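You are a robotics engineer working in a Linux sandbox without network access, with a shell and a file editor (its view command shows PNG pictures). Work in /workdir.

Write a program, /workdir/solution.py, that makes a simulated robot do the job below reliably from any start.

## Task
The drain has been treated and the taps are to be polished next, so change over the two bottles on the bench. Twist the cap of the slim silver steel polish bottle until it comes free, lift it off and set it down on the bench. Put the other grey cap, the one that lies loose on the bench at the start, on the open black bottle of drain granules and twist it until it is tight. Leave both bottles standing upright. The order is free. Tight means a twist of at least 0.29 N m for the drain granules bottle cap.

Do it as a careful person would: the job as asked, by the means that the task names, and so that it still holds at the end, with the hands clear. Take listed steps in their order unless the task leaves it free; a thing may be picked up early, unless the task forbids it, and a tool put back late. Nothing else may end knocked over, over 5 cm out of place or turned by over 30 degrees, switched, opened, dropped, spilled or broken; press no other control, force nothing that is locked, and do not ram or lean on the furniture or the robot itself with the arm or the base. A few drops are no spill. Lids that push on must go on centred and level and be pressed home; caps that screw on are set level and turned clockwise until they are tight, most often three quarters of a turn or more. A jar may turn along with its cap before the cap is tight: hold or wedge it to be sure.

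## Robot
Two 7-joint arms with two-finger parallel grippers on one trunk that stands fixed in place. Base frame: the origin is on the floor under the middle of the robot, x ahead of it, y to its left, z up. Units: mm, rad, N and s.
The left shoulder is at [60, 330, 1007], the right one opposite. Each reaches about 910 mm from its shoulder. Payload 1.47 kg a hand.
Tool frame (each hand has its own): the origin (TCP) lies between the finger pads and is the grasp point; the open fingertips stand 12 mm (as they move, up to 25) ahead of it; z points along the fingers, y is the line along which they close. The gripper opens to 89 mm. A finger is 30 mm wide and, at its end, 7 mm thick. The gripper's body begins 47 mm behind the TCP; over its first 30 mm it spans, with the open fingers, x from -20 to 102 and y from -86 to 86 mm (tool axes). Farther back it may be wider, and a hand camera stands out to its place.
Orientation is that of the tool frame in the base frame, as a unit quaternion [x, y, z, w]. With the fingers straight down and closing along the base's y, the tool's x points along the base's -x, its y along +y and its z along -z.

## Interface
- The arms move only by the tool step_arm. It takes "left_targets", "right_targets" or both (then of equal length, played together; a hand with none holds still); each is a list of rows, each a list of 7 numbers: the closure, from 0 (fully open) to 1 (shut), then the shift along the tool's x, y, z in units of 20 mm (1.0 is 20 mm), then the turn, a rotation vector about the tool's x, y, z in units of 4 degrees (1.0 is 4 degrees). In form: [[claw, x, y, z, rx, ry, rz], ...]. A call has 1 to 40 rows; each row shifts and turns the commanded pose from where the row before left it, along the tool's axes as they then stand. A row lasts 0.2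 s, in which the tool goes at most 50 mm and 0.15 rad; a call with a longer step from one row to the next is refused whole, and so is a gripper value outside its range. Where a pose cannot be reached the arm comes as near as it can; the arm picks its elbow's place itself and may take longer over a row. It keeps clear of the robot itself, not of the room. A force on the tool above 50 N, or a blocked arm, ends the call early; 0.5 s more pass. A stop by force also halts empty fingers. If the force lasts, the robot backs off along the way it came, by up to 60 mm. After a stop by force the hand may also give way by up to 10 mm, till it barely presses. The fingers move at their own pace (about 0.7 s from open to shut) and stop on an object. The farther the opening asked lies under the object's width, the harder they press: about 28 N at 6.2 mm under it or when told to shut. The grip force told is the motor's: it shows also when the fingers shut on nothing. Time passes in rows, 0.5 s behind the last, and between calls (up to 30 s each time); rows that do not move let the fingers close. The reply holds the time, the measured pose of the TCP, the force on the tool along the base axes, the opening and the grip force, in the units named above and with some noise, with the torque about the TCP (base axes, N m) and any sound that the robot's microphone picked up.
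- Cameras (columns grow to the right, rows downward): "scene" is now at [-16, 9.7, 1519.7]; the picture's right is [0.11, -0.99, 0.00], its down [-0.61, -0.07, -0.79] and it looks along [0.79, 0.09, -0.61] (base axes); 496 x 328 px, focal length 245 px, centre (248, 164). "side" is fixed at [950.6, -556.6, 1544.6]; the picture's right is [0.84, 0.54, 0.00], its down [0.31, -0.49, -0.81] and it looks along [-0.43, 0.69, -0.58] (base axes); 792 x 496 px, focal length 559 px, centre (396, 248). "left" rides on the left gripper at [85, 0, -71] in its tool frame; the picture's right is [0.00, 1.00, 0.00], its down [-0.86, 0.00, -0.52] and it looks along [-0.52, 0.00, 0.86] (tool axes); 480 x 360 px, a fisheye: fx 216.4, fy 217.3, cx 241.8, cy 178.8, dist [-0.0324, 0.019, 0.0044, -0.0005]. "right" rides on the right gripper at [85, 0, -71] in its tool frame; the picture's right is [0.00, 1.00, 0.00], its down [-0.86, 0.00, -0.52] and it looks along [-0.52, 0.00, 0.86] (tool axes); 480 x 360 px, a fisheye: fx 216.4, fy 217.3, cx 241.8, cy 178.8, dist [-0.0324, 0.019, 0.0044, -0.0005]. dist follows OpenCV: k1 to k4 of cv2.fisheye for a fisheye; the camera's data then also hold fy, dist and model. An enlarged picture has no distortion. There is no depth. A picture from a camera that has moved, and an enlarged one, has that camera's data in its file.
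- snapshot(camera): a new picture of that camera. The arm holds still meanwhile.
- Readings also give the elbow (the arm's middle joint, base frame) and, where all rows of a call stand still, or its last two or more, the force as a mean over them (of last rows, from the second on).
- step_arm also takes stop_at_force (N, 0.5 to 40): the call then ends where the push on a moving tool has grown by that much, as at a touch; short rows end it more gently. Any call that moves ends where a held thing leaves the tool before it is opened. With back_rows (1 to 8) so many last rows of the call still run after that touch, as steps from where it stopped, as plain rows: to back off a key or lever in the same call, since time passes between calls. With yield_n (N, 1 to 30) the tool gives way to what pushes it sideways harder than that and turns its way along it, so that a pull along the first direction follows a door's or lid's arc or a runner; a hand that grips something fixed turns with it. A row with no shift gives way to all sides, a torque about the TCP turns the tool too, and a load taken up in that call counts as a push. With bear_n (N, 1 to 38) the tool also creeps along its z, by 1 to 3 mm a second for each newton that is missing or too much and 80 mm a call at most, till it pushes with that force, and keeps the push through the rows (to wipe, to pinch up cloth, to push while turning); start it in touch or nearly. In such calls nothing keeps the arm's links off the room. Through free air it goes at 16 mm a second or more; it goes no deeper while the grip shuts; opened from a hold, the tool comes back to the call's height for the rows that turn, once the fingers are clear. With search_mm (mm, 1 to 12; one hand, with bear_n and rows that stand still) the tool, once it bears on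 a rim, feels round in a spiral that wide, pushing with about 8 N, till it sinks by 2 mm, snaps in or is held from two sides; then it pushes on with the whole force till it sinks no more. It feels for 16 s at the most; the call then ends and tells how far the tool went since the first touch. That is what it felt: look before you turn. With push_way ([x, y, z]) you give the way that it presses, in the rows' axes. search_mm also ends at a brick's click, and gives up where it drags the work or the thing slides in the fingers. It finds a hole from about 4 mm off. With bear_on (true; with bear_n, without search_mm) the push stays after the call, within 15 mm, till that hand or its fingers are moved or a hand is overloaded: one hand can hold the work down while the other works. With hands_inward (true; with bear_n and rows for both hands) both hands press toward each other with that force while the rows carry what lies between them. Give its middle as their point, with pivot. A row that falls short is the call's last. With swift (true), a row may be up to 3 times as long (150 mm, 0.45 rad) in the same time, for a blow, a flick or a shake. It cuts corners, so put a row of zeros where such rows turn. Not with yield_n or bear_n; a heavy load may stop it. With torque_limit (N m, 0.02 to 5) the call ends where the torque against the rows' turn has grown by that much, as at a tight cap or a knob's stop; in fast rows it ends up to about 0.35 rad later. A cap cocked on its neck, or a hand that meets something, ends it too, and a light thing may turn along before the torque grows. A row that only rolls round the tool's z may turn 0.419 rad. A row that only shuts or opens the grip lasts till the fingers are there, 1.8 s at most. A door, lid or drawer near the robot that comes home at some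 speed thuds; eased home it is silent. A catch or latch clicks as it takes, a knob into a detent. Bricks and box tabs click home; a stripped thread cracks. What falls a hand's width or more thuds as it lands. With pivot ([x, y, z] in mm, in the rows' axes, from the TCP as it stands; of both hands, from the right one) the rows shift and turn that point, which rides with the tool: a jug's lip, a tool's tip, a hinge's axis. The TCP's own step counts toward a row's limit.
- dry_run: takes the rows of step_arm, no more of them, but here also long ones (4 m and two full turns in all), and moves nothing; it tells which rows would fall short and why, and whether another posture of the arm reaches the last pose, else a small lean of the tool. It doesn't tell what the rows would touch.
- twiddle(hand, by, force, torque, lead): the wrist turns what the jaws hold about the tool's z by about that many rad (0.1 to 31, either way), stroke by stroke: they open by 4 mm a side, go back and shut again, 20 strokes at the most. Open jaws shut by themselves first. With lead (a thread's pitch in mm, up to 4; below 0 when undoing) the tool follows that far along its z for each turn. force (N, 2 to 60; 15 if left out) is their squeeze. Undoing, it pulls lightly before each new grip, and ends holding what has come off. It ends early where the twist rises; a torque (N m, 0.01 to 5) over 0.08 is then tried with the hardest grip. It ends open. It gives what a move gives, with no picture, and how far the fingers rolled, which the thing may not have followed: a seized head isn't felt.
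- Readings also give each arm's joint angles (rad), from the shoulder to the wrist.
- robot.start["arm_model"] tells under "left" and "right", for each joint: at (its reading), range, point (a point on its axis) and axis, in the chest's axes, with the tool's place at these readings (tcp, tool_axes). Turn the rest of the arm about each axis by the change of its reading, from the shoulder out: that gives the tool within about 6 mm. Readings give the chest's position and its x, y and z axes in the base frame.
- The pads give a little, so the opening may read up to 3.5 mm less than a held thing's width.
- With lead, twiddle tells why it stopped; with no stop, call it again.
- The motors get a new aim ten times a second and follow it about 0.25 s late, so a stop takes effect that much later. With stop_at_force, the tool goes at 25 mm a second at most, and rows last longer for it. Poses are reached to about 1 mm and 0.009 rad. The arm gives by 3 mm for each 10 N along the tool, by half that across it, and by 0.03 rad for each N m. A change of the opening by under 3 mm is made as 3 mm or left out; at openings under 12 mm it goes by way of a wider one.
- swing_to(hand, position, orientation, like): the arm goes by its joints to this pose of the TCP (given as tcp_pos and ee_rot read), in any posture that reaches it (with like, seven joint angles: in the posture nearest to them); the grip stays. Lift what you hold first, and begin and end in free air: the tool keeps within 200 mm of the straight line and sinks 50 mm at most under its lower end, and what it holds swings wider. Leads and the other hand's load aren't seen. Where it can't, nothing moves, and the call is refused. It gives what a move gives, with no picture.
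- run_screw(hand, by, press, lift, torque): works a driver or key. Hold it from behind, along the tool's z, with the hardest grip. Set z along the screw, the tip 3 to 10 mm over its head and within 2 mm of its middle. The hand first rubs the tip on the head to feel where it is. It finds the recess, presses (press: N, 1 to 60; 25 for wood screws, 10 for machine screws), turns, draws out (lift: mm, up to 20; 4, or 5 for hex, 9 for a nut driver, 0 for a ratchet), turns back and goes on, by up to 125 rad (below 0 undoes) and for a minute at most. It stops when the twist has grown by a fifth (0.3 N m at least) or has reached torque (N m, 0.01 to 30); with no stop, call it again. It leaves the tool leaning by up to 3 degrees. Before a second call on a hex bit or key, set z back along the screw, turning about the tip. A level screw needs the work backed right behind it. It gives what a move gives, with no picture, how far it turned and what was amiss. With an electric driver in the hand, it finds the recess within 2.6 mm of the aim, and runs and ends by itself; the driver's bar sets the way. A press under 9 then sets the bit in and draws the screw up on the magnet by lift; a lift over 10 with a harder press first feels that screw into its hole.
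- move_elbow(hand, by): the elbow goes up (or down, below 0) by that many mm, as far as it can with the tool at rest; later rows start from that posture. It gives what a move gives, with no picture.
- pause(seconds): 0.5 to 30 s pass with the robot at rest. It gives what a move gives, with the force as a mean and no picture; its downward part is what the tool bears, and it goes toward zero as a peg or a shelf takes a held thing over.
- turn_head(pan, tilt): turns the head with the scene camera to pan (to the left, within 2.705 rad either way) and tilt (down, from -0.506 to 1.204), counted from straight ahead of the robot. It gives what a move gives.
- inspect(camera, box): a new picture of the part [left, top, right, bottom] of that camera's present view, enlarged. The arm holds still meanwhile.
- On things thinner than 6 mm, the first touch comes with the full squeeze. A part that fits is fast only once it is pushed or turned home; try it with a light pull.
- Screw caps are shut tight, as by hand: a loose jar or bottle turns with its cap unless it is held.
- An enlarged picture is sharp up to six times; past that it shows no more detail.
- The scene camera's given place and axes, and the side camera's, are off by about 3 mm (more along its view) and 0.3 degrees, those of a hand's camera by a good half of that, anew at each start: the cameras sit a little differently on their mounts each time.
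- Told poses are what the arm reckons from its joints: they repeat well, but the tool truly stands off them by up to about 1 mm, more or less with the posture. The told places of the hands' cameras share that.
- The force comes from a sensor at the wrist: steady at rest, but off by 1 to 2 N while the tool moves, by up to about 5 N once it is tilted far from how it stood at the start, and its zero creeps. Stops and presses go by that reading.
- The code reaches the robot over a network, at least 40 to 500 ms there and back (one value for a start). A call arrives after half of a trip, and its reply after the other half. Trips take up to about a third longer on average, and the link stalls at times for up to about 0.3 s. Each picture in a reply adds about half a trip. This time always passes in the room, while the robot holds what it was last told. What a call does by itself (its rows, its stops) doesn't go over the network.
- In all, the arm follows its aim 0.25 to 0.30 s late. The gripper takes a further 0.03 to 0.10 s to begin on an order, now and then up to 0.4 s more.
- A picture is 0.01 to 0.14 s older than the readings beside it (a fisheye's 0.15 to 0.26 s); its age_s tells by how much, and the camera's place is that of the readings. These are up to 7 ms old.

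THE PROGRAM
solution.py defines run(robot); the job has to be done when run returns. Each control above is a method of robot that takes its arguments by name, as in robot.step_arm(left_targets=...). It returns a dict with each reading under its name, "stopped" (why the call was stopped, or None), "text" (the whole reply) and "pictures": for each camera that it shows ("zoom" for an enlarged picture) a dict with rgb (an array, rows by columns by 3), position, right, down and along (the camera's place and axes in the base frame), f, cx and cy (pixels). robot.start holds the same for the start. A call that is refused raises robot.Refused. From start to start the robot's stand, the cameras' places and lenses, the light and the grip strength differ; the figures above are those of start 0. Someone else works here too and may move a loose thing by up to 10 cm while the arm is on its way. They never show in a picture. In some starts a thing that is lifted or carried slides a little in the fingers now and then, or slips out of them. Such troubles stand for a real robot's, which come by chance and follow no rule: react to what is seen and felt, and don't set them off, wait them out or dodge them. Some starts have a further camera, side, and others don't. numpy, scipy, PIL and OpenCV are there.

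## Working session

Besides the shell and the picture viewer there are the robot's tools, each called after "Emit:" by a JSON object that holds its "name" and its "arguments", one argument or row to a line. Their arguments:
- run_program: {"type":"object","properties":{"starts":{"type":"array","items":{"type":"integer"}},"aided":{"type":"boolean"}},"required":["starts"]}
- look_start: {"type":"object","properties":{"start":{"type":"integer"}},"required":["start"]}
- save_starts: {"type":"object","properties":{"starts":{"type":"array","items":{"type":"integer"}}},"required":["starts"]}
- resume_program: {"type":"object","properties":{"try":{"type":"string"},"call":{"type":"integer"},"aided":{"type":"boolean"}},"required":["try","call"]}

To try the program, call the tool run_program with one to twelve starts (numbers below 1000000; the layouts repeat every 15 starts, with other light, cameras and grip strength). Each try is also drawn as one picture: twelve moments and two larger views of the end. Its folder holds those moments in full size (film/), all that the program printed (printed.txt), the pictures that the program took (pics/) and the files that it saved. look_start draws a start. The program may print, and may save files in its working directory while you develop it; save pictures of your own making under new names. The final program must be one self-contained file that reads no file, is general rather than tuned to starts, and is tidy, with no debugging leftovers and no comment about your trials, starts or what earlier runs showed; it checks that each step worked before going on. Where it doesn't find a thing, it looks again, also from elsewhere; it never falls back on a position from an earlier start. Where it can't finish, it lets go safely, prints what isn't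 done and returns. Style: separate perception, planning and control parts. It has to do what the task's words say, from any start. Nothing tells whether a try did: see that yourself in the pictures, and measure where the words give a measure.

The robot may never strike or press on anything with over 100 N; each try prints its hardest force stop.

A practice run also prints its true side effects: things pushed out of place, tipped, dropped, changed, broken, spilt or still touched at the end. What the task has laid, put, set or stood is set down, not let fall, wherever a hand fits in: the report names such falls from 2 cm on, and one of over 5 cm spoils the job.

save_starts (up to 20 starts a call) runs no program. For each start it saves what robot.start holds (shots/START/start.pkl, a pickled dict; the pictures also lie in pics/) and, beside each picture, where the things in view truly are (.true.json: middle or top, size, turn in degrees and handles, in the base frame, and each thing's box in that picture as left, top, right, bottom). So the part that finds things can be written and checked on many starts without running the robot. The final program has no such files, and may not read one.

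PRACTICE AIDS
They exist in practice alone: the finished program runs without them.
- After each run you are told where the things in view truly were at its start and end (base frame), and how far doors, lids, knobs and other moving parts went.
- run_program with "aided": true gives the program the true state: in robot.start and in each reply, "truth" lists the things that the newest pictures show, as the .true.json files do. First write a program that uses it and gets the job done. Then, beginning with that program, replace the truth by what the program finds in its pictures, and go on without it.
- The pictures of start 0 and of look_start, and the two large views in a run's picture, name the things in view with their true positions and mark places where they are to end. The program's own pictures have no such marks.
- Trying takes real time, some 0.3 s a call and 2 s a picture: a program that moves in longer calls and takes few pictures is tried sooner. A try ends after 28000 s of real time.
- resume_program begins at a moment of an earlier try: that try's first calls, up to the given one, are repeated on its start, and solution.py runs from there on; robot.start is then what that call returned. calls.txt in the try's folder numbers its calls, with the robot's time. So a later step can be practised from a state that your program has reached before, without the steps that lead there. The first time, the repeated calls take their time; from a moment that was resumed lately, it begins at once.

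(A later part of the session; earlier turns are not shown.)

```bash
cd /workdir; cat dev/parts/p1_base.py dev/parts/p2_see.py
```

```text
"""Cap the drain granules bottle and uncap the steel polish bottle.

The left hand holds a bottle by its body. The right hand grips the cap from the
side and turns it in strokes about the bottle's axis, so that the bottle can stay
on the bench. Lengths are in mm, angles in degrees, places in the base frame.
"""
from dataclasses import dataclass
from functools import cached_property
from itertools import chain

import cv2
import numpy as np
from scipy.ndimage import distance_transform_edt, map_coordinates
from scipy.optimize import minimize
from scipy.spatial.transform import Rotation

UP = np.array([0.0, 0.0, 1.0])


class Trouble(Exception):
    """A step did not work."""


# =============================================================================
# The things
# =============================================================================

@dataclass(frozen=True)
class BottleShape:
    name: str
    radius: float
    label: tuple         # lowest and highest point of the label
    shoulder: float      # height at which the body begins to taper
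    top: float           # height of the bare neck's rim
    neck_radius: float
    cap_radius: float
    dark: bool


DRAIN = BottleShape("drain granules bottle", 30.0, (24.0, 143.0), 195.0, 248.0, 13.0, 17.0, True)
POLISH = BottleShape("steel polish bottle", 23.0, (22.0, 122.0), 170.0, 213.0, 12.0, 15.5, False)
COLLAR_RADIUS = 16.6     # the grey ring under the neck of the drain granules bottle
COLLAR_DEPTH = 20.0      # below the rim
CAP_HEIGHT = 18.0
CAP_WALL = 2.6
CAP_BEVEL = 0.85
CAP_TIGHT = 3.0          # a tight cap's top stands this far above the rim
CAP_SEATED = 6.0         # and this far when it rests on the start of the thread
THREAD_LEAD = 3.0        # mm per turn


@dataclass
class Cap:
    """A cap on the bench."""
    centre: np.ndarray
    lie: str = "upright"     # "upright", "inverted" or "side"
    axis: float = 0.0        # on its side: the azimuth of its axis


def heading(azimuth):
    a = np.radians(azimuth)
    return np.stack([np.cos(a), np.sin(a), np.zeros_like(a)], axis=-1)


def azimuth_of(vector):
    return float(np.degrees(np.arctan2(vector[1], vector[0])))


def wrap(angle):
    return (angle + 180.0) % 360.0 - 180.0


def apart(a, b):
    """Horizontal distance."""
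    return np.linalg.norm((np.asarray(a) - np.asarray(b))[..., :2], axis=-1)


def at_height(point, z):
    return np.array([point[0], point[1], z])


# =============================================================================
# Perception
# =============================================================================
# Patterns are sets of points about a thing's axis: x toward the camera, z up.

class View:
    """A picture with its camera, and the layers that the finders work on."""

    def __init__(self, picture):
        self.rgb = picture["rgb"].astype(np.float32)
        self.position = np.array(picture["position"], dtype=float)
        self.axes = np.array([picture["right"], picture["down"], picture["along"]], dtype=float)
        self.focal = np.array([picture["f"], picture.get("fy", picture["f"])])
        self.centre = np.array([picture["cx"], picture["cy"]])
        self.fisheye = picture["dist"] if picture.get("model") == "fisheye" else None
        self.size = np.array(self.rgb.shape[1::-1])
        self._edges = {}

    def project(self, points):
        local = (np.asarray(points) - self.position) @ self.axes.T
        if self.fisheye is None:
            plane = local[..., :2] / np.maximum(local[..., 2:], 1e-3)
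        else:
            off_axis = np.linalg.norm(local[..., :2], axis=-1, keepdims=True) + 1e-9
            angle = np.arctan2(off_axis, local[..., 2:])
            bent = angle * np.polyval([*self.fisheye[::-1], 1.0], angle ** 2)
            plane = local[..., :2] / off_axis * bent
        return self.centre + self.focal * plane

    def slide(self, point, z):
        """The point at height z that looks the same as the given one."""
        ray = point - self.position
        return self.position + ray * (z - self.position[2]) / ray[2]

    def on_plane(self, pixel, z):
        """The point at height z behind a pixel of an undistorted picture."""
        ray = np.append((pixel - self.centre) / self.focal, 1.0) @ self.axes
        return self.slide(self.position + ray, z)

    def place(self, pattern, anchors):
        """The pattern at each of the anchors, turned toward the camera."""
        anchors = np.asarray(anchors)
        toward = (self.position - anchors) * [1.0, 1.0, 0.0]
        toward /= np.linalg.norm(toward, axis=-1, keepdims=True)
        axes = np.stack([toward, np.cross(UP, toward), np.broadcast_to(UP, toward.shape)], axis=-2)
        return anchors[..., None, :] + pattern @ axes

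    def sample(self, layer, points):
        return self._at(layer, self.project(points))

    @staticmethod
    def _at(layer, pixels):
        return map_coordinates(layer, [pixels[..., 1] - 0.5, pixels[..., 0] - 0.5], order=1)

    @cached_property
    def _colour(self):
        """Warmth, greenness and lightness, each as a log ratio to the bench's wood."""
        red, green, blue = np.moveaxis(np.log(cv2.GaussianBlur(self.rgb, (0, 0), 1.0) + 8.0), 2, 0)
        colour = np.stack([red - blue, green - (red + blue) / 2, green])
        woody = (colour[0] > 0.19) & (abs(colour[1] - 0.06) < 0.06)
        woody &= green > np.percentile(green, 90) - 0.7
        wood = np.median(colour[:, woody], axis=1) if woody.sum() > 500 else [0.35, 0.06, 5.1]
        return colour - np.reshape(wood, (3, 1, 1))

    @property
    def light(self):
        return self._colour[2]

    @cached_property
    def wood(self):
        warmth, green, _ = self._colour
        unlike = np.hypot(np.minimum(warmth, -0.3 * warmth), 1.5 * green)
        return np.clip((0.22 - unlike) / 0.12, 0.0, 1.0)

    @cached_property
    def grey(self):
        warmth, green, _ = self._colour
        unlike = np.hypot(warmth + 0.34, 2.0 * (green + 0.06))
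        return np.clip((0.27 - unlike) / 0.12, 0.0, 1.0)

    def edge_support(self, outline, anchors, blur):
        """How well edges in the picture run along an outline (an array of point pairs)."""
        if blur not in self._edges:
            image = cv2.GaussianBlur(np.sqrt(self.rgb + 4.0), (0, 0), blur)
            gx, gy = (cv2.Sobel(image, cv2.CV_32F, *order, scale=blur / 8)
                      for order in ((1, 0), (0, 1)))
            self._edges[blur] = [(a * b).sum(axis=2) for a, b in ((gx, gx), (gx, gy), (gy, gy))]
        first, second = (self.project(self.place(outline[:, k], anchors)) for k in (0, 1))
        xx, xy, yy = (self._at(layer, (first + second) / 2) for layer in self._edges[blur])
        tx, ty = np.moveaxis(second - first, -1, 0)
        along = (xx * tx * tx + 2 * xy * tx * ty + yy * ty * ty) / (tx * tx + ty * ty + 1e-9)
        across = xx + yy - along
        return np.mean((abs(across) + 0.003) ** 0.25 - (abs(along) + 0.003) ** 0.25, axis=-1)


def ring(radius, z, span=180.0, count=12):
    """Points on a level circle, up to `span` degrees either side of the near point."""
    return radius * heading(np.linspace(-span, span, count)) + z * UP


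def segments(*polylines):
    return np.concatenate([np.stack([line[:-1], line[1:]], axis=1) for line in polylines])


def grid(centre, span, step, rises=(0.0,)):
    steps = np.arange(-span, span + step / 2, step)
    return np.asarray(centre) + np.stack(np.meshgrid(steps, steps, rises), axis=-1).reshape(-1, 3)


def fit_outline(view, outline, guess, blurs, step):
    """Shift an outline in space until it lies on the picture's edges."""
    for blur in blurs:
        simplex = guess + np.vstack([np.zeros(3), step * blur * np.eye(3)])
        guess = minimize(lambda anchor: -view.edge_support(outline, anchor, blur), guess,
                         method="Nelder-Mead",
                         options={"initial_simplex": simplex, "xatol": 0.02}).x
    return guess, view.edge_support(outline, guess, blurs[-1])


def bottle_outline(shape):
    def flanks(radius, low, high, count):
        heights = np.linspace(low, high, count)[:, None] * UP
        return heights + [0.0, radius, 0.0], heights - [0.0, radius, 0.0]

    return segments(*flanks(shape.radius, 2.0, shape.shoulder, 25), ring(shape.radius, 0.0, 70, 15),
                    *(ring(shape.radius, z, 70, 11) for z in shape.label))


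def bottle_likeness(view, shape, feet):
    """How much the picture looks as if the bottle stood at each of the feet (up to 1)."""
    def mean(layer, *patterns):
        return view.sample(layer, view.place(np.vstack(patterns), feet)).mean(axis=-1)

    def band(low, high):
        return [ring(shape.radius, z, 52.0, 4) for z in np.linspace(low, high, 5)]

    low, high = shape.label
    foot = band(6.0, low - 4.0)
    white = mean(view.light, *band(high - 45.0, high - 8.0))
    blackness = [np.clip((white - mean(view.light, *part) - 0.5) / 0.6, 0.0, 1.0)
                 for part in (band(high + 8.0, shape.shoulder), foot)]
    cues = [mean(view.grey, *band(low + 8.0, high - 8.0)),
            np.clip(white + 1.3, 0.0, 1.0),
            blackness[0] if shape.dark else 1.0 - blackness[0],
            blackness[1] if shape.dark else np.clip(2.0 - 2.0 * mean(view.wood, *foot), 0.0, 1.0),
            np.clip(mean(view.wood, ring(shape.radius + 14.0, 0.0, 100.0)) / 0.7, 0.0, 1.0),
            np.clip(view.edge_support(bottle_outline(shape), feet, 1.5) / 0.5, 0.0, 1.0)]
    return np.prod(0.1 + 0.9 * np.array(cues), axis=0)


def find_bottle(view, shape, feet):
    """The foot of a bottle that stands at about one of the given places, or None."""
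    guess = feet[np.argmax(bottle_likeness(view, shape, feet))]
    depths = view.position + np.outer([0.9, 0.95, 1.0, 1.05, 1.1], guess - view.position)
    foot, _ = max((fit_outline(view, bottle_outline(shape), start, (2.0, 1.0), 1.5)
                   for start in depths), key=lambda fit: fit[1])
    likeness = bottle_likeness(view, shape, foot)
    note("bottle", shape.name[:5], foot, likeness)
    return foot if likeness > 0.68 else None


def cap_candidates(view, radius, places):
    """Those of the places where a small grey thing lies on bare wood, the likeliest first."""
    inside = view.sample(view.grey, view.place(ring(0.5 * radius, 0.0, 150.0, 6), places))
    around = view.sample(view.wood, view.place(ring(2.1 * radius, 0.0, 165.0), places))
    merit = inside.mean(axis=-1) * around.mean(axis=-1)
    found = []
    while merit.max() > 0.35 and len(found) < 4:
        found.append(places[np.argmax(merit)])
        merit[apart(places, found[-1]) < 3.0 * radius] = 0.0
    return found


def fit_round_top(view, outline, guess, span):
    """Fit the outline of a round top within `span` of a guess. Returns its middle and support."""
    fits = []
    for rise in (-8.0, -4.0, 0.0, 4.0, 8.0):
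        places = grid(view.slide(guess, guess[2] + rise), span, span / 20.0)
        start = places[np.argmax(view.edge_support(outline, places, 3.0))]
        fits.append(fit_outline(view, outline, start, (3.0, 1.5), 0.25))
    return max(fits, key=lambda fit: fit[1])


def cap_outline(radius):
    return segments(ring(radius - CAP_BEVEL, 0.0, count=73))


def recognise_cap(view, radius, bench):
    """The cap in an enlarged picture of a patch of the bench, or None."""
    return standing_cap(view, radius, bench) or lying_cap(view, radius, bench)


def standing_cap(view, radius, bench):
    """A cap that shows a level, round top: its closed end, or a light rim about a dark inside."""
    z = bench + CAP_HEIGHT
    top, support = fit_round_top(view, cap_outline(radius), view.on_plane(view.size / 2, z), 18.0)
    note("standing", top, support)
    if support < 0.45 or abs(top[2] - z) > 0.16 * (view.position[2] - z):
        return None
    top = view.slide(top, z)
    rim, inside = (top + ring(radius - share * CAP_WALL, 0.0, count=37) for share in (0.5, 2.2))
    hollow = np.median(view.sample(view.light, rim) - view.sample(view.light, inside)) > 0.3
    if not hollow and view.sample(view.grey, inside).mean() < 0.5:
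        return None
    return Cap(top - CAP_HEIGHT / 2 * UP, "inverted" if hollow else "upright")


def lying_cap(view, radius, bench):
    """A cap on its side, found by its silhouette."""
    scale = 3
    layer = cv2.resize(view.grey - view.wood, view.size // scale, interpolation=cv2.INTER_AREA)

    def silhouette(centre, axis, grow):
        along = heading(axis)
        circle = ring(radius + grow, 0.0, count=33) @ np.array([UP, np.cross(along, UP), along])
        ends = centre + (CAP_HEIGHT / 2 + grow) * np.array([along, -along])
        pixels = view.project((ends[:, None] + circle).reshape(-1, 3)) / scale - 0.5
        mask = np.zeros(layer.shape, np.uint8)
        cv2.fillConvexPoly(mask, cv2.convexHull(np.int32(16 * pixels)), 1, shift=4)
        return mask.astype(np.float32)

    def match(axis, pixel):
        centre = view.on_plane(pixel, bench + radius)
        core, body, halo = (silhouette(centre, axis, grow) for grow in (-4.0, 0.0, 3.0))
        weights = [(core, 0.1), (body - core, 0.15), (halo - body, -0.25)]
        kernel = sum(mask * weight / max(mask.sum(), 1.0) for mask, weight in weights)
        merit = 0.5 + cv2.filter2D(layer, -1, kernel, borderType=cv2.BORDER_CONSTANT)
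        _, best, _, peak = cv2.minMaxLoc(merit)
        pixel = pixel + scale * (peak - view.size // scale // 2)
        return best, Cap(view.on_plane(pixel, bench + radius), "side", axis)

    axes = np.arange(0.0, 180.0, 4.0)
    _, cap = max((match(axis, view.size / 2) for axis in axes[::3]), key=lambda m: m[0])
    merit, cap = max((match(axis, view.project(cap.centre)) for axis in axes), key=lambda m: m[0])
    note("lying", cap, merit)
    return cap if merit > 0.74 else None


def find_top(view, shape, capped, guess):
    """The middle of a cap's top, or of a bare neck's rim, near the guess, or None."""
    if capped:
        outline = cap_outline(shape.cap_radius)
    else:
        outline = segments(ring(shape.neck_radius, 0.0, count=49),
                           ring(COLLAR_RADIUS, -COLLAR_DEPTH, 100.0, 33),
                           ring(shape.neck_radius, -COLLAR_DEPTH, 70.0, 21))
    top, support = fit_round_top(view, outline, guess, 13.0)
    note("top", capped, top, top - guess, support)
    return top if support > 0.4 and abs(top[2] - guess[2]) < 14.0 else None


def wears_cap(view, top):
    """Whether a bottle's top is a grey cap rather than a dark mouth."""
    note("wears", np.median(view.sample(view.light, grid(top, 6.0, 2.0))))
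    return np.median(view.sample(view.light, grid(top, 6.0, 2.0))) > -1.0


class Bench:
    """A map of the bench top: where it is bare, and how far it is to its edge."""
    CELL = 5.0
    CORNER = np.array([350.0, -750.0])
    CELLS = (150, 300)

    def __init__(self, view, height, feet):
        self.height = height
        plane = self.CORNER + self.CELL * np.moveaxis(np.indices(self.CELLS), 0, -1)
        points = np.dstack([plane, np.full(self.CELLS, height)])
        bare = (view.sample(view.wood, points) > 0.5) & (view.sample(view.light, points) > -0.35)
        bare = cv2.medianBlur(bare.astype(np.uint8), 3)
        outlines, _ = cv2.findContours(bare, cv2.RETR_EXTERNAL, cv2.CHAIN_APPROX_SIMPLE)
        if not outlines:
            raise Trouble("the bench top was not found")
        whole = np.zeros_like(bare)
        cv2.fillConvexPoly(whole, cv2.convexHull(max(outlines, key=cv2.contourArea)), 1)
        for shape, foot in feet.items():
            bare[apart(points, foot) < shape.radius + 22.0] = 1
        self._free, self._inside = (self.CELL * distance_transform_edt(m) for m in (bare, whole))

    def _read(self, layer, points):
        cells = (np.reshape(points, (-1, 3))[:, :2] - self.CORNER) / self.CELL
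        return map_coordinates(layer, cells.T, order=1).reshape(np.shape(points)[:-1])

    def free(self, points):
        return self._read(self._free, points)

    def inside(self, points):
        return self._read(self._inside, points)


class Eyes:
    """Takes pictures."""

    def __init__(self, link):
        self.link = link

    def wide(self, camera):
        self.link.settle()
        return View(self.link.call("snapshot", camera=camera)["pictures"][camera])

    def enlarged(self, camera, wide, point, span):
        """The part of a wide view that shows `span` mm either side of a point."""
        half = wide.focal[0] * span / np.linalg.norm(point - wide.position)
        half = np.minimum(half, wide.size / 2)
        middle = np.clip(wide.project(point), half, wide.size - half)
        box = np.round([*(middle - half), *(middle + half)]).astype(int).tolist()
        return View(self.link.call("inspect", camera=camera, box=box)["pictures"]["zoom"])

    def close_up(self, camera, point, span):
        return self.enlarged(camera, self.wide(camera), point, span)
```

```bash
cd /workdir; cat dev/parts/p3_plan.py dev/parts/p4_ctrl.py
```

```text
# =============================================================================
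# Planning
# =============================================================================
# A stance is [x, y, z, azimuth, pitch]: where a hand's work point is, and which
# way its fingers point. The line along which they close always stays level, so
# a blend of two stances with the same point is a pure turn about that point.

HOLD_HEIGHT = 105.0      # where the left hand holds a bottle
HOLD_PITCH = 20.0
HOLD_OPENING = 86.0
HOLD_STANDOFF = 115.0
CAP_PITCH = 35.0
CAP_PLAY = 16.0          # how much wider than a cap the fingers open
TUMBLED_PITCH = 120.0    # pitch at which a cap has been turned over by a quarter
ARM_SPAN = 635.0         # usable distance from shoulder to wrist
STROKE = 56.0            # longest turn of a cap in one grip
SHORTEST_STROKE = 24.0
HOVER = 40.0             # height of the work point over a rim, before and after the work
LOAD_RADIUS = 19.0
MARGIN = 15.0            # room wanted between a hand and anything else


def stance(point, azimuth, pitch):
    return np.array([*point, azimuth, pitch], dtype=float)


def shifted(base, offset):
    return base + np.r_[offset, 0.0, 0.0]


def blend(a, b, step, turn):
    """Stances from a (left out) to b, at most `step` mm and `turn` degrees apart."""
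    gap = b - a
    count = int(np.ceil(max(np.linalg.norm(gap[:3]) / step, np.hypot(*gap[3:]) / turn, 1e-6)))
    return a + gap * np.arange(1, count + 1)[:, None] / count


def orbit(start, axis, angle):
    """Stances that carry a cap along its thread by an angle, in even steps."""
    turns = np.linspace(0.0, angle, int(np.ceil(abs(angle) / 3.0)) + 1)[1:]
    offset = (start[:3] - axis) * [1.0, 1.0, 0.0]
    points = start[:3] - offset + Rotation.from_rotvec(np.outer(turns, UP), True).apply(offset)
    return np.array([stance(point + THREAD_LEAD * turn / 360.0 * UP, start[3] + turn, start[4])
                     for point, turn in zip(points, turns)])


@dataclass
class Hand:
    """The geometry of one arm and its gripper."""
    name: str
    shoulder: np.ndarray
    camera_up: bool
    work_point: np.ndarray   # in the tool frame
    ready: np.ndarray        # the stance between steps, clear of the bench
    posture: np.ndarray      # the joint angles there
    elbow_height: float      # low and out, so that the work stays far from the joints' ends

    def pose(self, stances):
        """TCP positions and tool axes (as columns) for one or more stances."""
        stances = np.asarray(stances)
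        pitch = np.radians(stances[..., 4:5])
        z = heading(stances[..., 3]) * np.cos(pitch) - UP * np.sin(pitch)
        y = heading(stances[..., 3] + (-90.0 if self.camera_up else 90.0))
        axes = np.stack([np.cross(y, z), y, z], axis=-1)
        return stances[..., :3] - axes @ self.work_point, axes

    def stance_at(self, position, axes):
        azimuth = wrap(azimuth_of(axes[:, 1]) + (90.0 if self.camera_up else -90.0))
        pitch = np.degrees(np.arctan2(-axes[2, 2], axes[:, 2] @ heading(azimuth)))
        return stance(position + axes @ self.work_point, azimuth, pitch)

    def wrist(self, stances):
        tcp, axes = self.pose(stances)
        z = axes[..., 2]
        hub = tcp - 247.0 * z
        across = self.shoulder - hub
        across = across - z * np.sum(across * z, axis=-1, keepdims=True)
        return hub + 76.0 * across / (np.linalg.norm(across, axis=-1, keepdims=True) + 1e-6)

    def stretch(self, stances):
        return np.linalg.norm(self.wrist(stances) - self.shoulder, axis=-1)

    def bearing(self, point):
        return azimuth_of(point - self.shoulder)

    def balls(self, stances, opening):
        """Centres and radii of balls that enclose the gripper, wrist and forearm."""
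        half = opening / 2
        one_side = np.array([[8, half + 3, 16, 8], [-8, half + 3, 16, 8], [8, half + 6, -2, 9],
                             [-8, half + 6, -2, 9], [0, half + 12, -22, 15],
                             [0, half + 25, -48, 18], [0, 30, -74, 28], [0, 16, -112, 40]])
        local = np.vstack([one_side, one_side * [1, -1, 1, 1],
                           [[85, 0, -80, 25], [55, 0, -100, 18], [-34, 0, -102, 30],
                            [0, 0, -160, 45], [0, 0, -205, 45], [0, 0, -250, 50]]])
        tcp, axes = self.pose(stances)
        centres = tcp[..., None, :] + local[:, :3] @ np.swapaxes(axes, -1, -2)
        wrist = self.wrist(stances)[..., None, :]
        forearm = wrist + (self.shoulder - wrist) * np.array([[0.0], [0.13], [0.26]])
        return np.concatenate([centres, forearm], axis=-2), np.r_[local[:, 3], 60, 55, 55]


class Obstacles:
    """What a hand must keep clear of: the bottles and the other hand."""

    def __init__(self, feet, balls=None):
        posts = []
        for shape, foot in feet.items():
            posts.append((*foot[:2], shape.radius, foot[2] + shape.shoulder + 15.0))
            posts.append((*foot[:2], shape.cap_radius + 2.0, foot[2] + shape.top + 7.0))
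        self.posts = np.array(posts).reshape(-1, 4)
        self.balls = balls

    def gap(self, centres, radii):
        """The least distance to any obstacle, for each set of balls."""
        least = np.full(centres.shape[:-2], 200.0)
        for x, y, radius, top in self.posts:
            beside = apart(centres, [x, y, 0.0]) - radius
            above = centres[..., 2] - top
            distance = (np.hypot(np.maximum(beside, 0), np.maximum(above, 0))
                        + np.minimum(np.maximum(beside, above), 0))
            least = np.minimum(least, (distance - radii).min(axis=-1))
        if self.balls is not None:
            others, other_radii = self.balls
            # The robot itself keeps the thick parts of its arms a little farther apart.
            needed = np.add.outer(radii, other_radii) + np.minimum.outer(radii, other_radii) / 2
            distance = np.linalg.norm(centres[..., None, :] - others, axis=-1)
            least = np.minimum(least, (distance - needed).min(axis=(-1, -2)))
        return least

    def room(self, hand, stances, opening):
        """The gap for each stance; one that is out of reach counts as deeply blocked."""
        gaps = self.gap(*hand.balls(stances, opening))
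        return np.where(hand.stretch(stances) <= ARM_SPAN, gaps, -100.0)


def plan_route(hand, start, goal, opening, obstacles, floor):
    """Via points from start to goal: straight if that is clear, else back and over."""
    def backed(base, distance, height):
        via = shifted(base, -distance * heading(base[3]))
        via[2] = max(via[2], height)
        return via

    def gaps(path):
        """The room for the hand, and for a cap in it."""
        return np.minimum(obstacles.gap(*hand.balls(path, opening)),
                          obstacles.gap(path[:, None, :3], np.array([LOAD_RADIUS])))

    def room(vias):
        path = np.vstack([blend(a, b, 10.0, 4.0) for a, b in zip([start] + vias[:-1], vias)])
        return gaps(path).min() if hand.stretch(path).max() <= span else -100.0

    def length(vias):
        return np.linalg.norm(np.diff([start] + vias, axis=0)[:, :3], axis=1).sum()

    ends = np.array([start, goal])
    span = max(ARM_SPAN, hand.stretch(ends).max()) + 5.0
    wanted = min(MARGIN + 10.0, gaps(ends).min() - 1.0)
    higher = max(start[2], goal[2])
    routes = [[goal]]
    for height in (higher, max(higher, floor + 300.0), max(higher, floor + 360.0)):
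        for leave in (0.0, 50.0, 110.0):
            for arrive in (0.0, 50.0, 110.0):
                routes.append([backed(start, leave, 0.0), backed(start, leave, height),
                               backed(goal, arrive, height), backed(goal, arrive, 0.0), goal])
    routes.sort(key=length)
    best = max(routes, key=lambda vias: min(room(vias), wanted))
    note("route", hand.name, len(best), room(best), wanted)
    if room(best) < min(0.0, wanted):
        raise Trouble(f"no clear way for the {hand.name} hand")
    return best


def hold_stance(foot, azimuth, standoff=0.0):
    return stance(foot + HOLD_HEIGHT * UP - standoff * heading(azimuth), azimuth, HOLD_PITCH)


def plan_hold(hand, foot, obstacles, wanted=-40.0):
    """The azimuth from which to take a bottle."""
    def merit(azimuth):
        path = np.array([hold_stance(foot, azimuth, s) for s in np.linspace(0, HOLD_STANDOFF, 7)])
        room = obstacles.room(hand, path, HOLD_OPENING).min()
        return min(room, 35.0) - 0.15 * abs(azimuth - wanted) if room > 4.0 else -np.inf

    best = max(np.arange(-60.0, 16.0, 4.0), key=merit)
    if not np.isfinite(merit(best)):
        raise Trouble("the bottle cannot be reached")
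    return best


def plan_stroke(hand, shape, foot, obstacles):
    """The lowest and highest azimuth between which a bottle's cap can be turned."""
    azimuths = np.arange(-30.0, 77.0, 4.0)
    clear = np.ones(len(azimuths), bool)
    for rise in (CAP_TIGHT - CAP_HEIGHT / 2, HOVER):
        point = foot + (shape.top + rise) * UP
        stances = np.array([stance(point, a, CAP_PITCH) for a in azimuths])
        clear &= obstacles.room(hand, stances, 2 * shape.cap_radius + CAP_PLAY) >= MARGIN
    natural = hand.bearing(foot)
    strokes = [(low, high) for i, low in enumerate(azimuths) for j, high in enumerate(azimuths)
               if 0 <= high - low <= STROKE and clear[i:j + 1].all()]
    return max(strokes, default=(natural, natural),
               key=lambda s: s[1] - s[0] - 0.05 * abs(sum(s) / 2 - natural))


def plan_work_place(holder, turner, shape, foot, azimuth, other_feet, bench):
    """Where to stand a held bottle so that its cap can be turned, and the stroke there."""
    others = Obstacles(other_feet)
    steps = np.arange(-200.0, 201.0, 20.0)
    places = sorted((foot + [dx, dy, 0.0] for dx in steps for dy in steps),
                    key=lambda place: apart(place, foot))
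    best, best_merit = None, -np.inf
    for place in places:
        way = apart(place, foot)
        if STROKE - 0.12 * way <= best_merit:
            break
        hold = hold_stance(place, azimuth)
        if way > 0:
            path = blend(hold_stance(foot, azimuth), hold, 10.0, 4.0)
            track = path[:, :3] - (HOLD_HEIGHT - 15.0) * UP
            if (bench.free(place) < shape.radius + 12.0 or bench.inside(place) < 60.0
                    or bench.free(track).min() < shape.radius
                    or others.gap(track[:, None], np.array([shape.radius])).min() < 8.0
                    or others.room(holder, path, 2 * shape.radius).min() < 8.0):
                continue
        around = Obstacles(other_feet, holder.balls(hold, 2 * shape.radius))
        low, high = plan_stroke(turner, shape, place, around)
        merit = high - low - 0.12 * way - (8.0 if way > 0 else 0.0)
        if high - low >= SHORTEST_STROKE and merit > best_merit:
            best, best_merit = (place, (low, high)), merit
    if best is None:
        raise Trouble(f"no place where the cap of the {shape.name} can be turned")
    return best


def descent(point, azimuth, pitch=CAP_PITCH):
    """The stances of a hand that comes straight down on a point."""
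    return np.array([stance(point + rise * UP, azimuth, pitch) for rise in (0.0, 30.0, 60.0)])


def plan_pick(hand, cap, radius, obstacles):
    """The azimuth from which to pick up a cap.

    A cap on its side is best taken along its axis, for then it can be turned over
    at once; else it is taken by its two ends."""
    natural = hand.bearing(cap.centre)
    if cap.lie == "side":
        options = [(wrap(cap.axis + turn), 20.0 * (turn % 180 != 0)) for turn in (0, 90, 180, 270)]
    else:
        options = [(natural + turn, 0.0) for turn in np.arange(-72.0, 73.0, 6.0)]

    def merit(option):
        azimuth, cost = option
        room = obstacles.room(hand, descent(cap.centre, azimuth), 2 * radius + CAP_PLAY).min()
        usable = room > 2.0 and -75.0 <= azimuth <= 115.0
        return min(room, 25.0) - cost - 0.1 * abs(azimuth - natural) if usable else -np.inf

    best = max(options, key=merit)
    if not np.isfinite(merit(best)):
        raise Trouble("the cap cannot be reached")
    return best[0]


def bench_places(bench, near, span, z):
    """Clear places for a cap, the best first: close by and well in from the edge."""
    steps = np.arange(-span, span + 1.0, 15.0)
    places = np.array([[near[0] + dx, near[1] + dy, z] for dx in steps for dy in steps])
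    places = places[(bench.free(places) >= 48.0) & (bench.inside(places) >= 55.0)]
    cost = apart(places, near) + 3.0 * np.maximum(125.0 - bench.inside(places), 0.0)
    return places[np.argsort(cost)]


def plan_set_down(hand, near, radius, obstacles, keep_off, bench):
    """A stance in which to set a cap down, at least 75 mm from the keep_off points."""
    for place in bench_places(bench, near, 390.0, bench.height + CAP_HEIGHT / 2):
        if apart(keep_off, place).min() < 75.0:
            continue
        for azimuth in hand.bearing(place) + np.array([0.0, -15.0, 15.0, -30.0, 30.0]):
            path = descent(place, azimuth)
            if obstacles.room(hand, path, 2 * radius + CAP_PLAY).min() >= MARGIN + 10.0:
                return path[0]
    raise Trouble("no free place on the bench for the cap")


def plan_tumble(hand, near, radius, obstacles, bench):
    """A place and azimuth at which the hand can pitch a cap over by a quarter turn."""
    for place in bench_places(bench, near, 600.0, bench.height + radius):
        azimuth = hand.bearing(place) + 84.0
        sweep = [descent(place, azimuth, p) for p in np.linspace(CAP_PITCH, TUMBLED_PITCH, 5)]
        path = np.vstack(sweep + [descent(place + 25.0 * heading(azimuth - 84.0), azimuth)])
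        if obstacles.room(hand, path, 2 * radius + CAP_PLAY).min() >= MARGIN + 10.0:
            return place, azimuth
    raise Trouble("no free place on the bench to turn the cap over")


# =============================================================================
# Control
# =============================================================================

FULL_OPENING = 88.9


class Link:
    """The robot, with its newest readings."""

    def __init__(self, robot):
        self.robot = robot
        self.readings = robot.start

    def call(self, control, **arguments):
        try:
            reply = getattr(self.robot, control)(**arguments)
        except self.robot.Refused as refusal:
            raise Trouble(f"{control} was refused: {refusal}") from refusal
        if "left_tcp_pos" in reply:
            self.readings = reply
        return reply

    def settle(self):
        self.call("pause", seconds=0.5)


class Arm:
    """Moves one hand from stance to stance, keeping track of the commanded pose."""

    def __init__(self, link, hand):
        self.link = link
        self.hand = hand
        self.aim = self.measured()
        self.closure = 0.0
        self.loaded = False

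    def reading(self, what):
        return np.array(self.link.readings[f"{self.hand.name}_{what}"], dtype=float)

    def measured(self):
        return self.reading("tcp_pos"), Rotation.from_quat(self.reading("ee_rot")).as_matrix()

    @property
    def stance(self):
        return self.hand.stance_at(*self.aim)

    @property
    def true_stance(self):
        return self.hand.stance_at(*self.measured())

    @property
    def opening(self):
        return float(self.reading("opening"))

    def balls(self):
        """The hand as an obstacle, with the forearm where it really is."""
        centres, radii = self.hand.balls(self.stance, self.opening)
        forearm = np.linspace(self.hand.wrist(self.stance), self.reading("elbow"), 6)
        return np.vstack([centres, forearm]), np.r_[radii, np.full(len(forearm), 55.0)]

    def take_posture(self):
        """Swing to the ready stance by the joints, which undoes any drift of the elbow."""
        hand = self.hand
        position, axes = hand.pose(hand.ready)
        self.link.call("swing_to", hand=hand.name, position=position.tolist(),
                       orientation=Rotation.from_matrix(axes).as_quat().tolist(),
                       like=hand.posture.tolist())
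        lift = hand.elbow_height - self.reading("elbow")[2]
        if abs(lift) > 30.0 and np.abs(self.reading("joint angles") - hand.posture).max() < 0.6:
            self.link.call("move_elbow", hand=hand.name, by=float(lift))
        self.aim = self.measured()

    def _send(self, rows, **options):
        rows = [[self.closure, *map(float, row)] for row in rows]
        return self.link.call("step_arm", **{f"{self.hand.name}_targets": rows}, **options)

    def follow(self, path, **options):
        """Go through the stances. Returns why the arm stopped early, or None."""
        for first in range(0, len(path), 40):
            positions, axes = self.hand.pose(np.asarray(path[first:first + 40]))
            positions = np.concatenate([self.aim[0][None], positions])
            axes = np.concatenate([self.aim[1][None], axes])
            back = np.swapaxes(axes[:-1], 1, 2)
            shifts = np.einsum("nij,nj->ni", back, np.diff(positions, axis=0))
            turns = Rotation.from_matrix(back @ axes[1:]).as_rotvec(degrees=True)
            reply = self._send(np.hstack([shifts / 20.0, turns / 4.0]), **options)
            self.aim = positions[-1], axes[-1]
            stopped = reply["stopped"]
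            if stopped:
                self._resume(stopped, positions, axes)
            self.check_load()
            if stopped:
                return stopped
        return None

    def _resume(self, stopped, positions, axes):
        """Work out where a stop has left the commanded pose."""
        self.aim = self.measured()
        line = positions[-1] - positions[0]
        if "on the row's line" in stopped and line @ line > 1e-6:
            share = (self.aim[0] - positions[0]) @ line / (line @ line)
            row = int(np.clip(round(share * (len(axes) - 1)), 1, len(axes) - 1))
            self.aim = positions[0] + share * line, axes[row]

    def check_load(self):
        if self.loaded and self.opening < 12.0:
            self.loaded = False
            raise Trouble(f"what the {self.hand.name} hand held has slipped out of it")

    def move(self, *vias, step=25.0, turn=5.0):
        """A move through free air, which has to arrive."""
        for _ in range(2):
            legs = zip([self.stance, *vias[:-1]], vias)
            stopped = self.follow(np.vstack([blend(a, b, step, turn) for a, b in legs]))
            if self.loaded:
                self.grip()
            if stopped:
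                break
            error = self.true_stance - vias[-1]
            if np.linalg.norm(error[:3]) < 4.0 and np.abs(error[3:]).max() < 2.5:
                return
            self.aim, vias = self.measured(), vias[-1:]
        raise Trouble(f"the {self.hand.name} hand did not get where it was sent: {stopped}")

    def feel(self, offset, force, step=1.5):
        """Move along a line until something resists. Returns whether it did."""
        path = blend(self.stance, shifted(self.stance, offset), step, 5.0)
        return self.follow(path, stop_at_force=force) is not None

    def search_down(self, force, width):
        """Bear down on a rim and feel round for the way in."""
        self._send(np.zeros((3, 6)), bear_n=force, search_mm=width,
                   push_way=(self.aim[1].T @ -UP).tolist())
        self.aim = self.measured()
        self.check_load()

    def open(self, width):
        self.loaded = False
        self.closure = float(np.clip(1.0 - width / FULL_OPENING, 0.0, 1.0))
        self._still(1)

    def grip(self):
        """Shut the fingers. Returns the width of what they hold."""
        self.closure = 1.0
        self._still(1)
        self.check_load()
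        return self.opening

    def take(self, width, lifting=True):
        """Grip a thing of known width."""
        if abs(self.grip() - (width - 1.5)) > 4.0:
            raise Trouble(f"the {self.hand.name} hand did not get hold of what it reached for")
        self.loaded = lifting

    def torque_about(self, axis):
        """The torque on the hand about an upright axis, in N m."""
        lever = (self.reading("tcp_pos") - axis) / 1000.0
        return self.reading("wrist_torque")[2] + np.cross(lever, self.reading("wrist_force"))[2]

    def _still(self, rows):
        if self._send(np.zeros((rows, 6)))["stopped"]:
            self.aim = self.measured()
```

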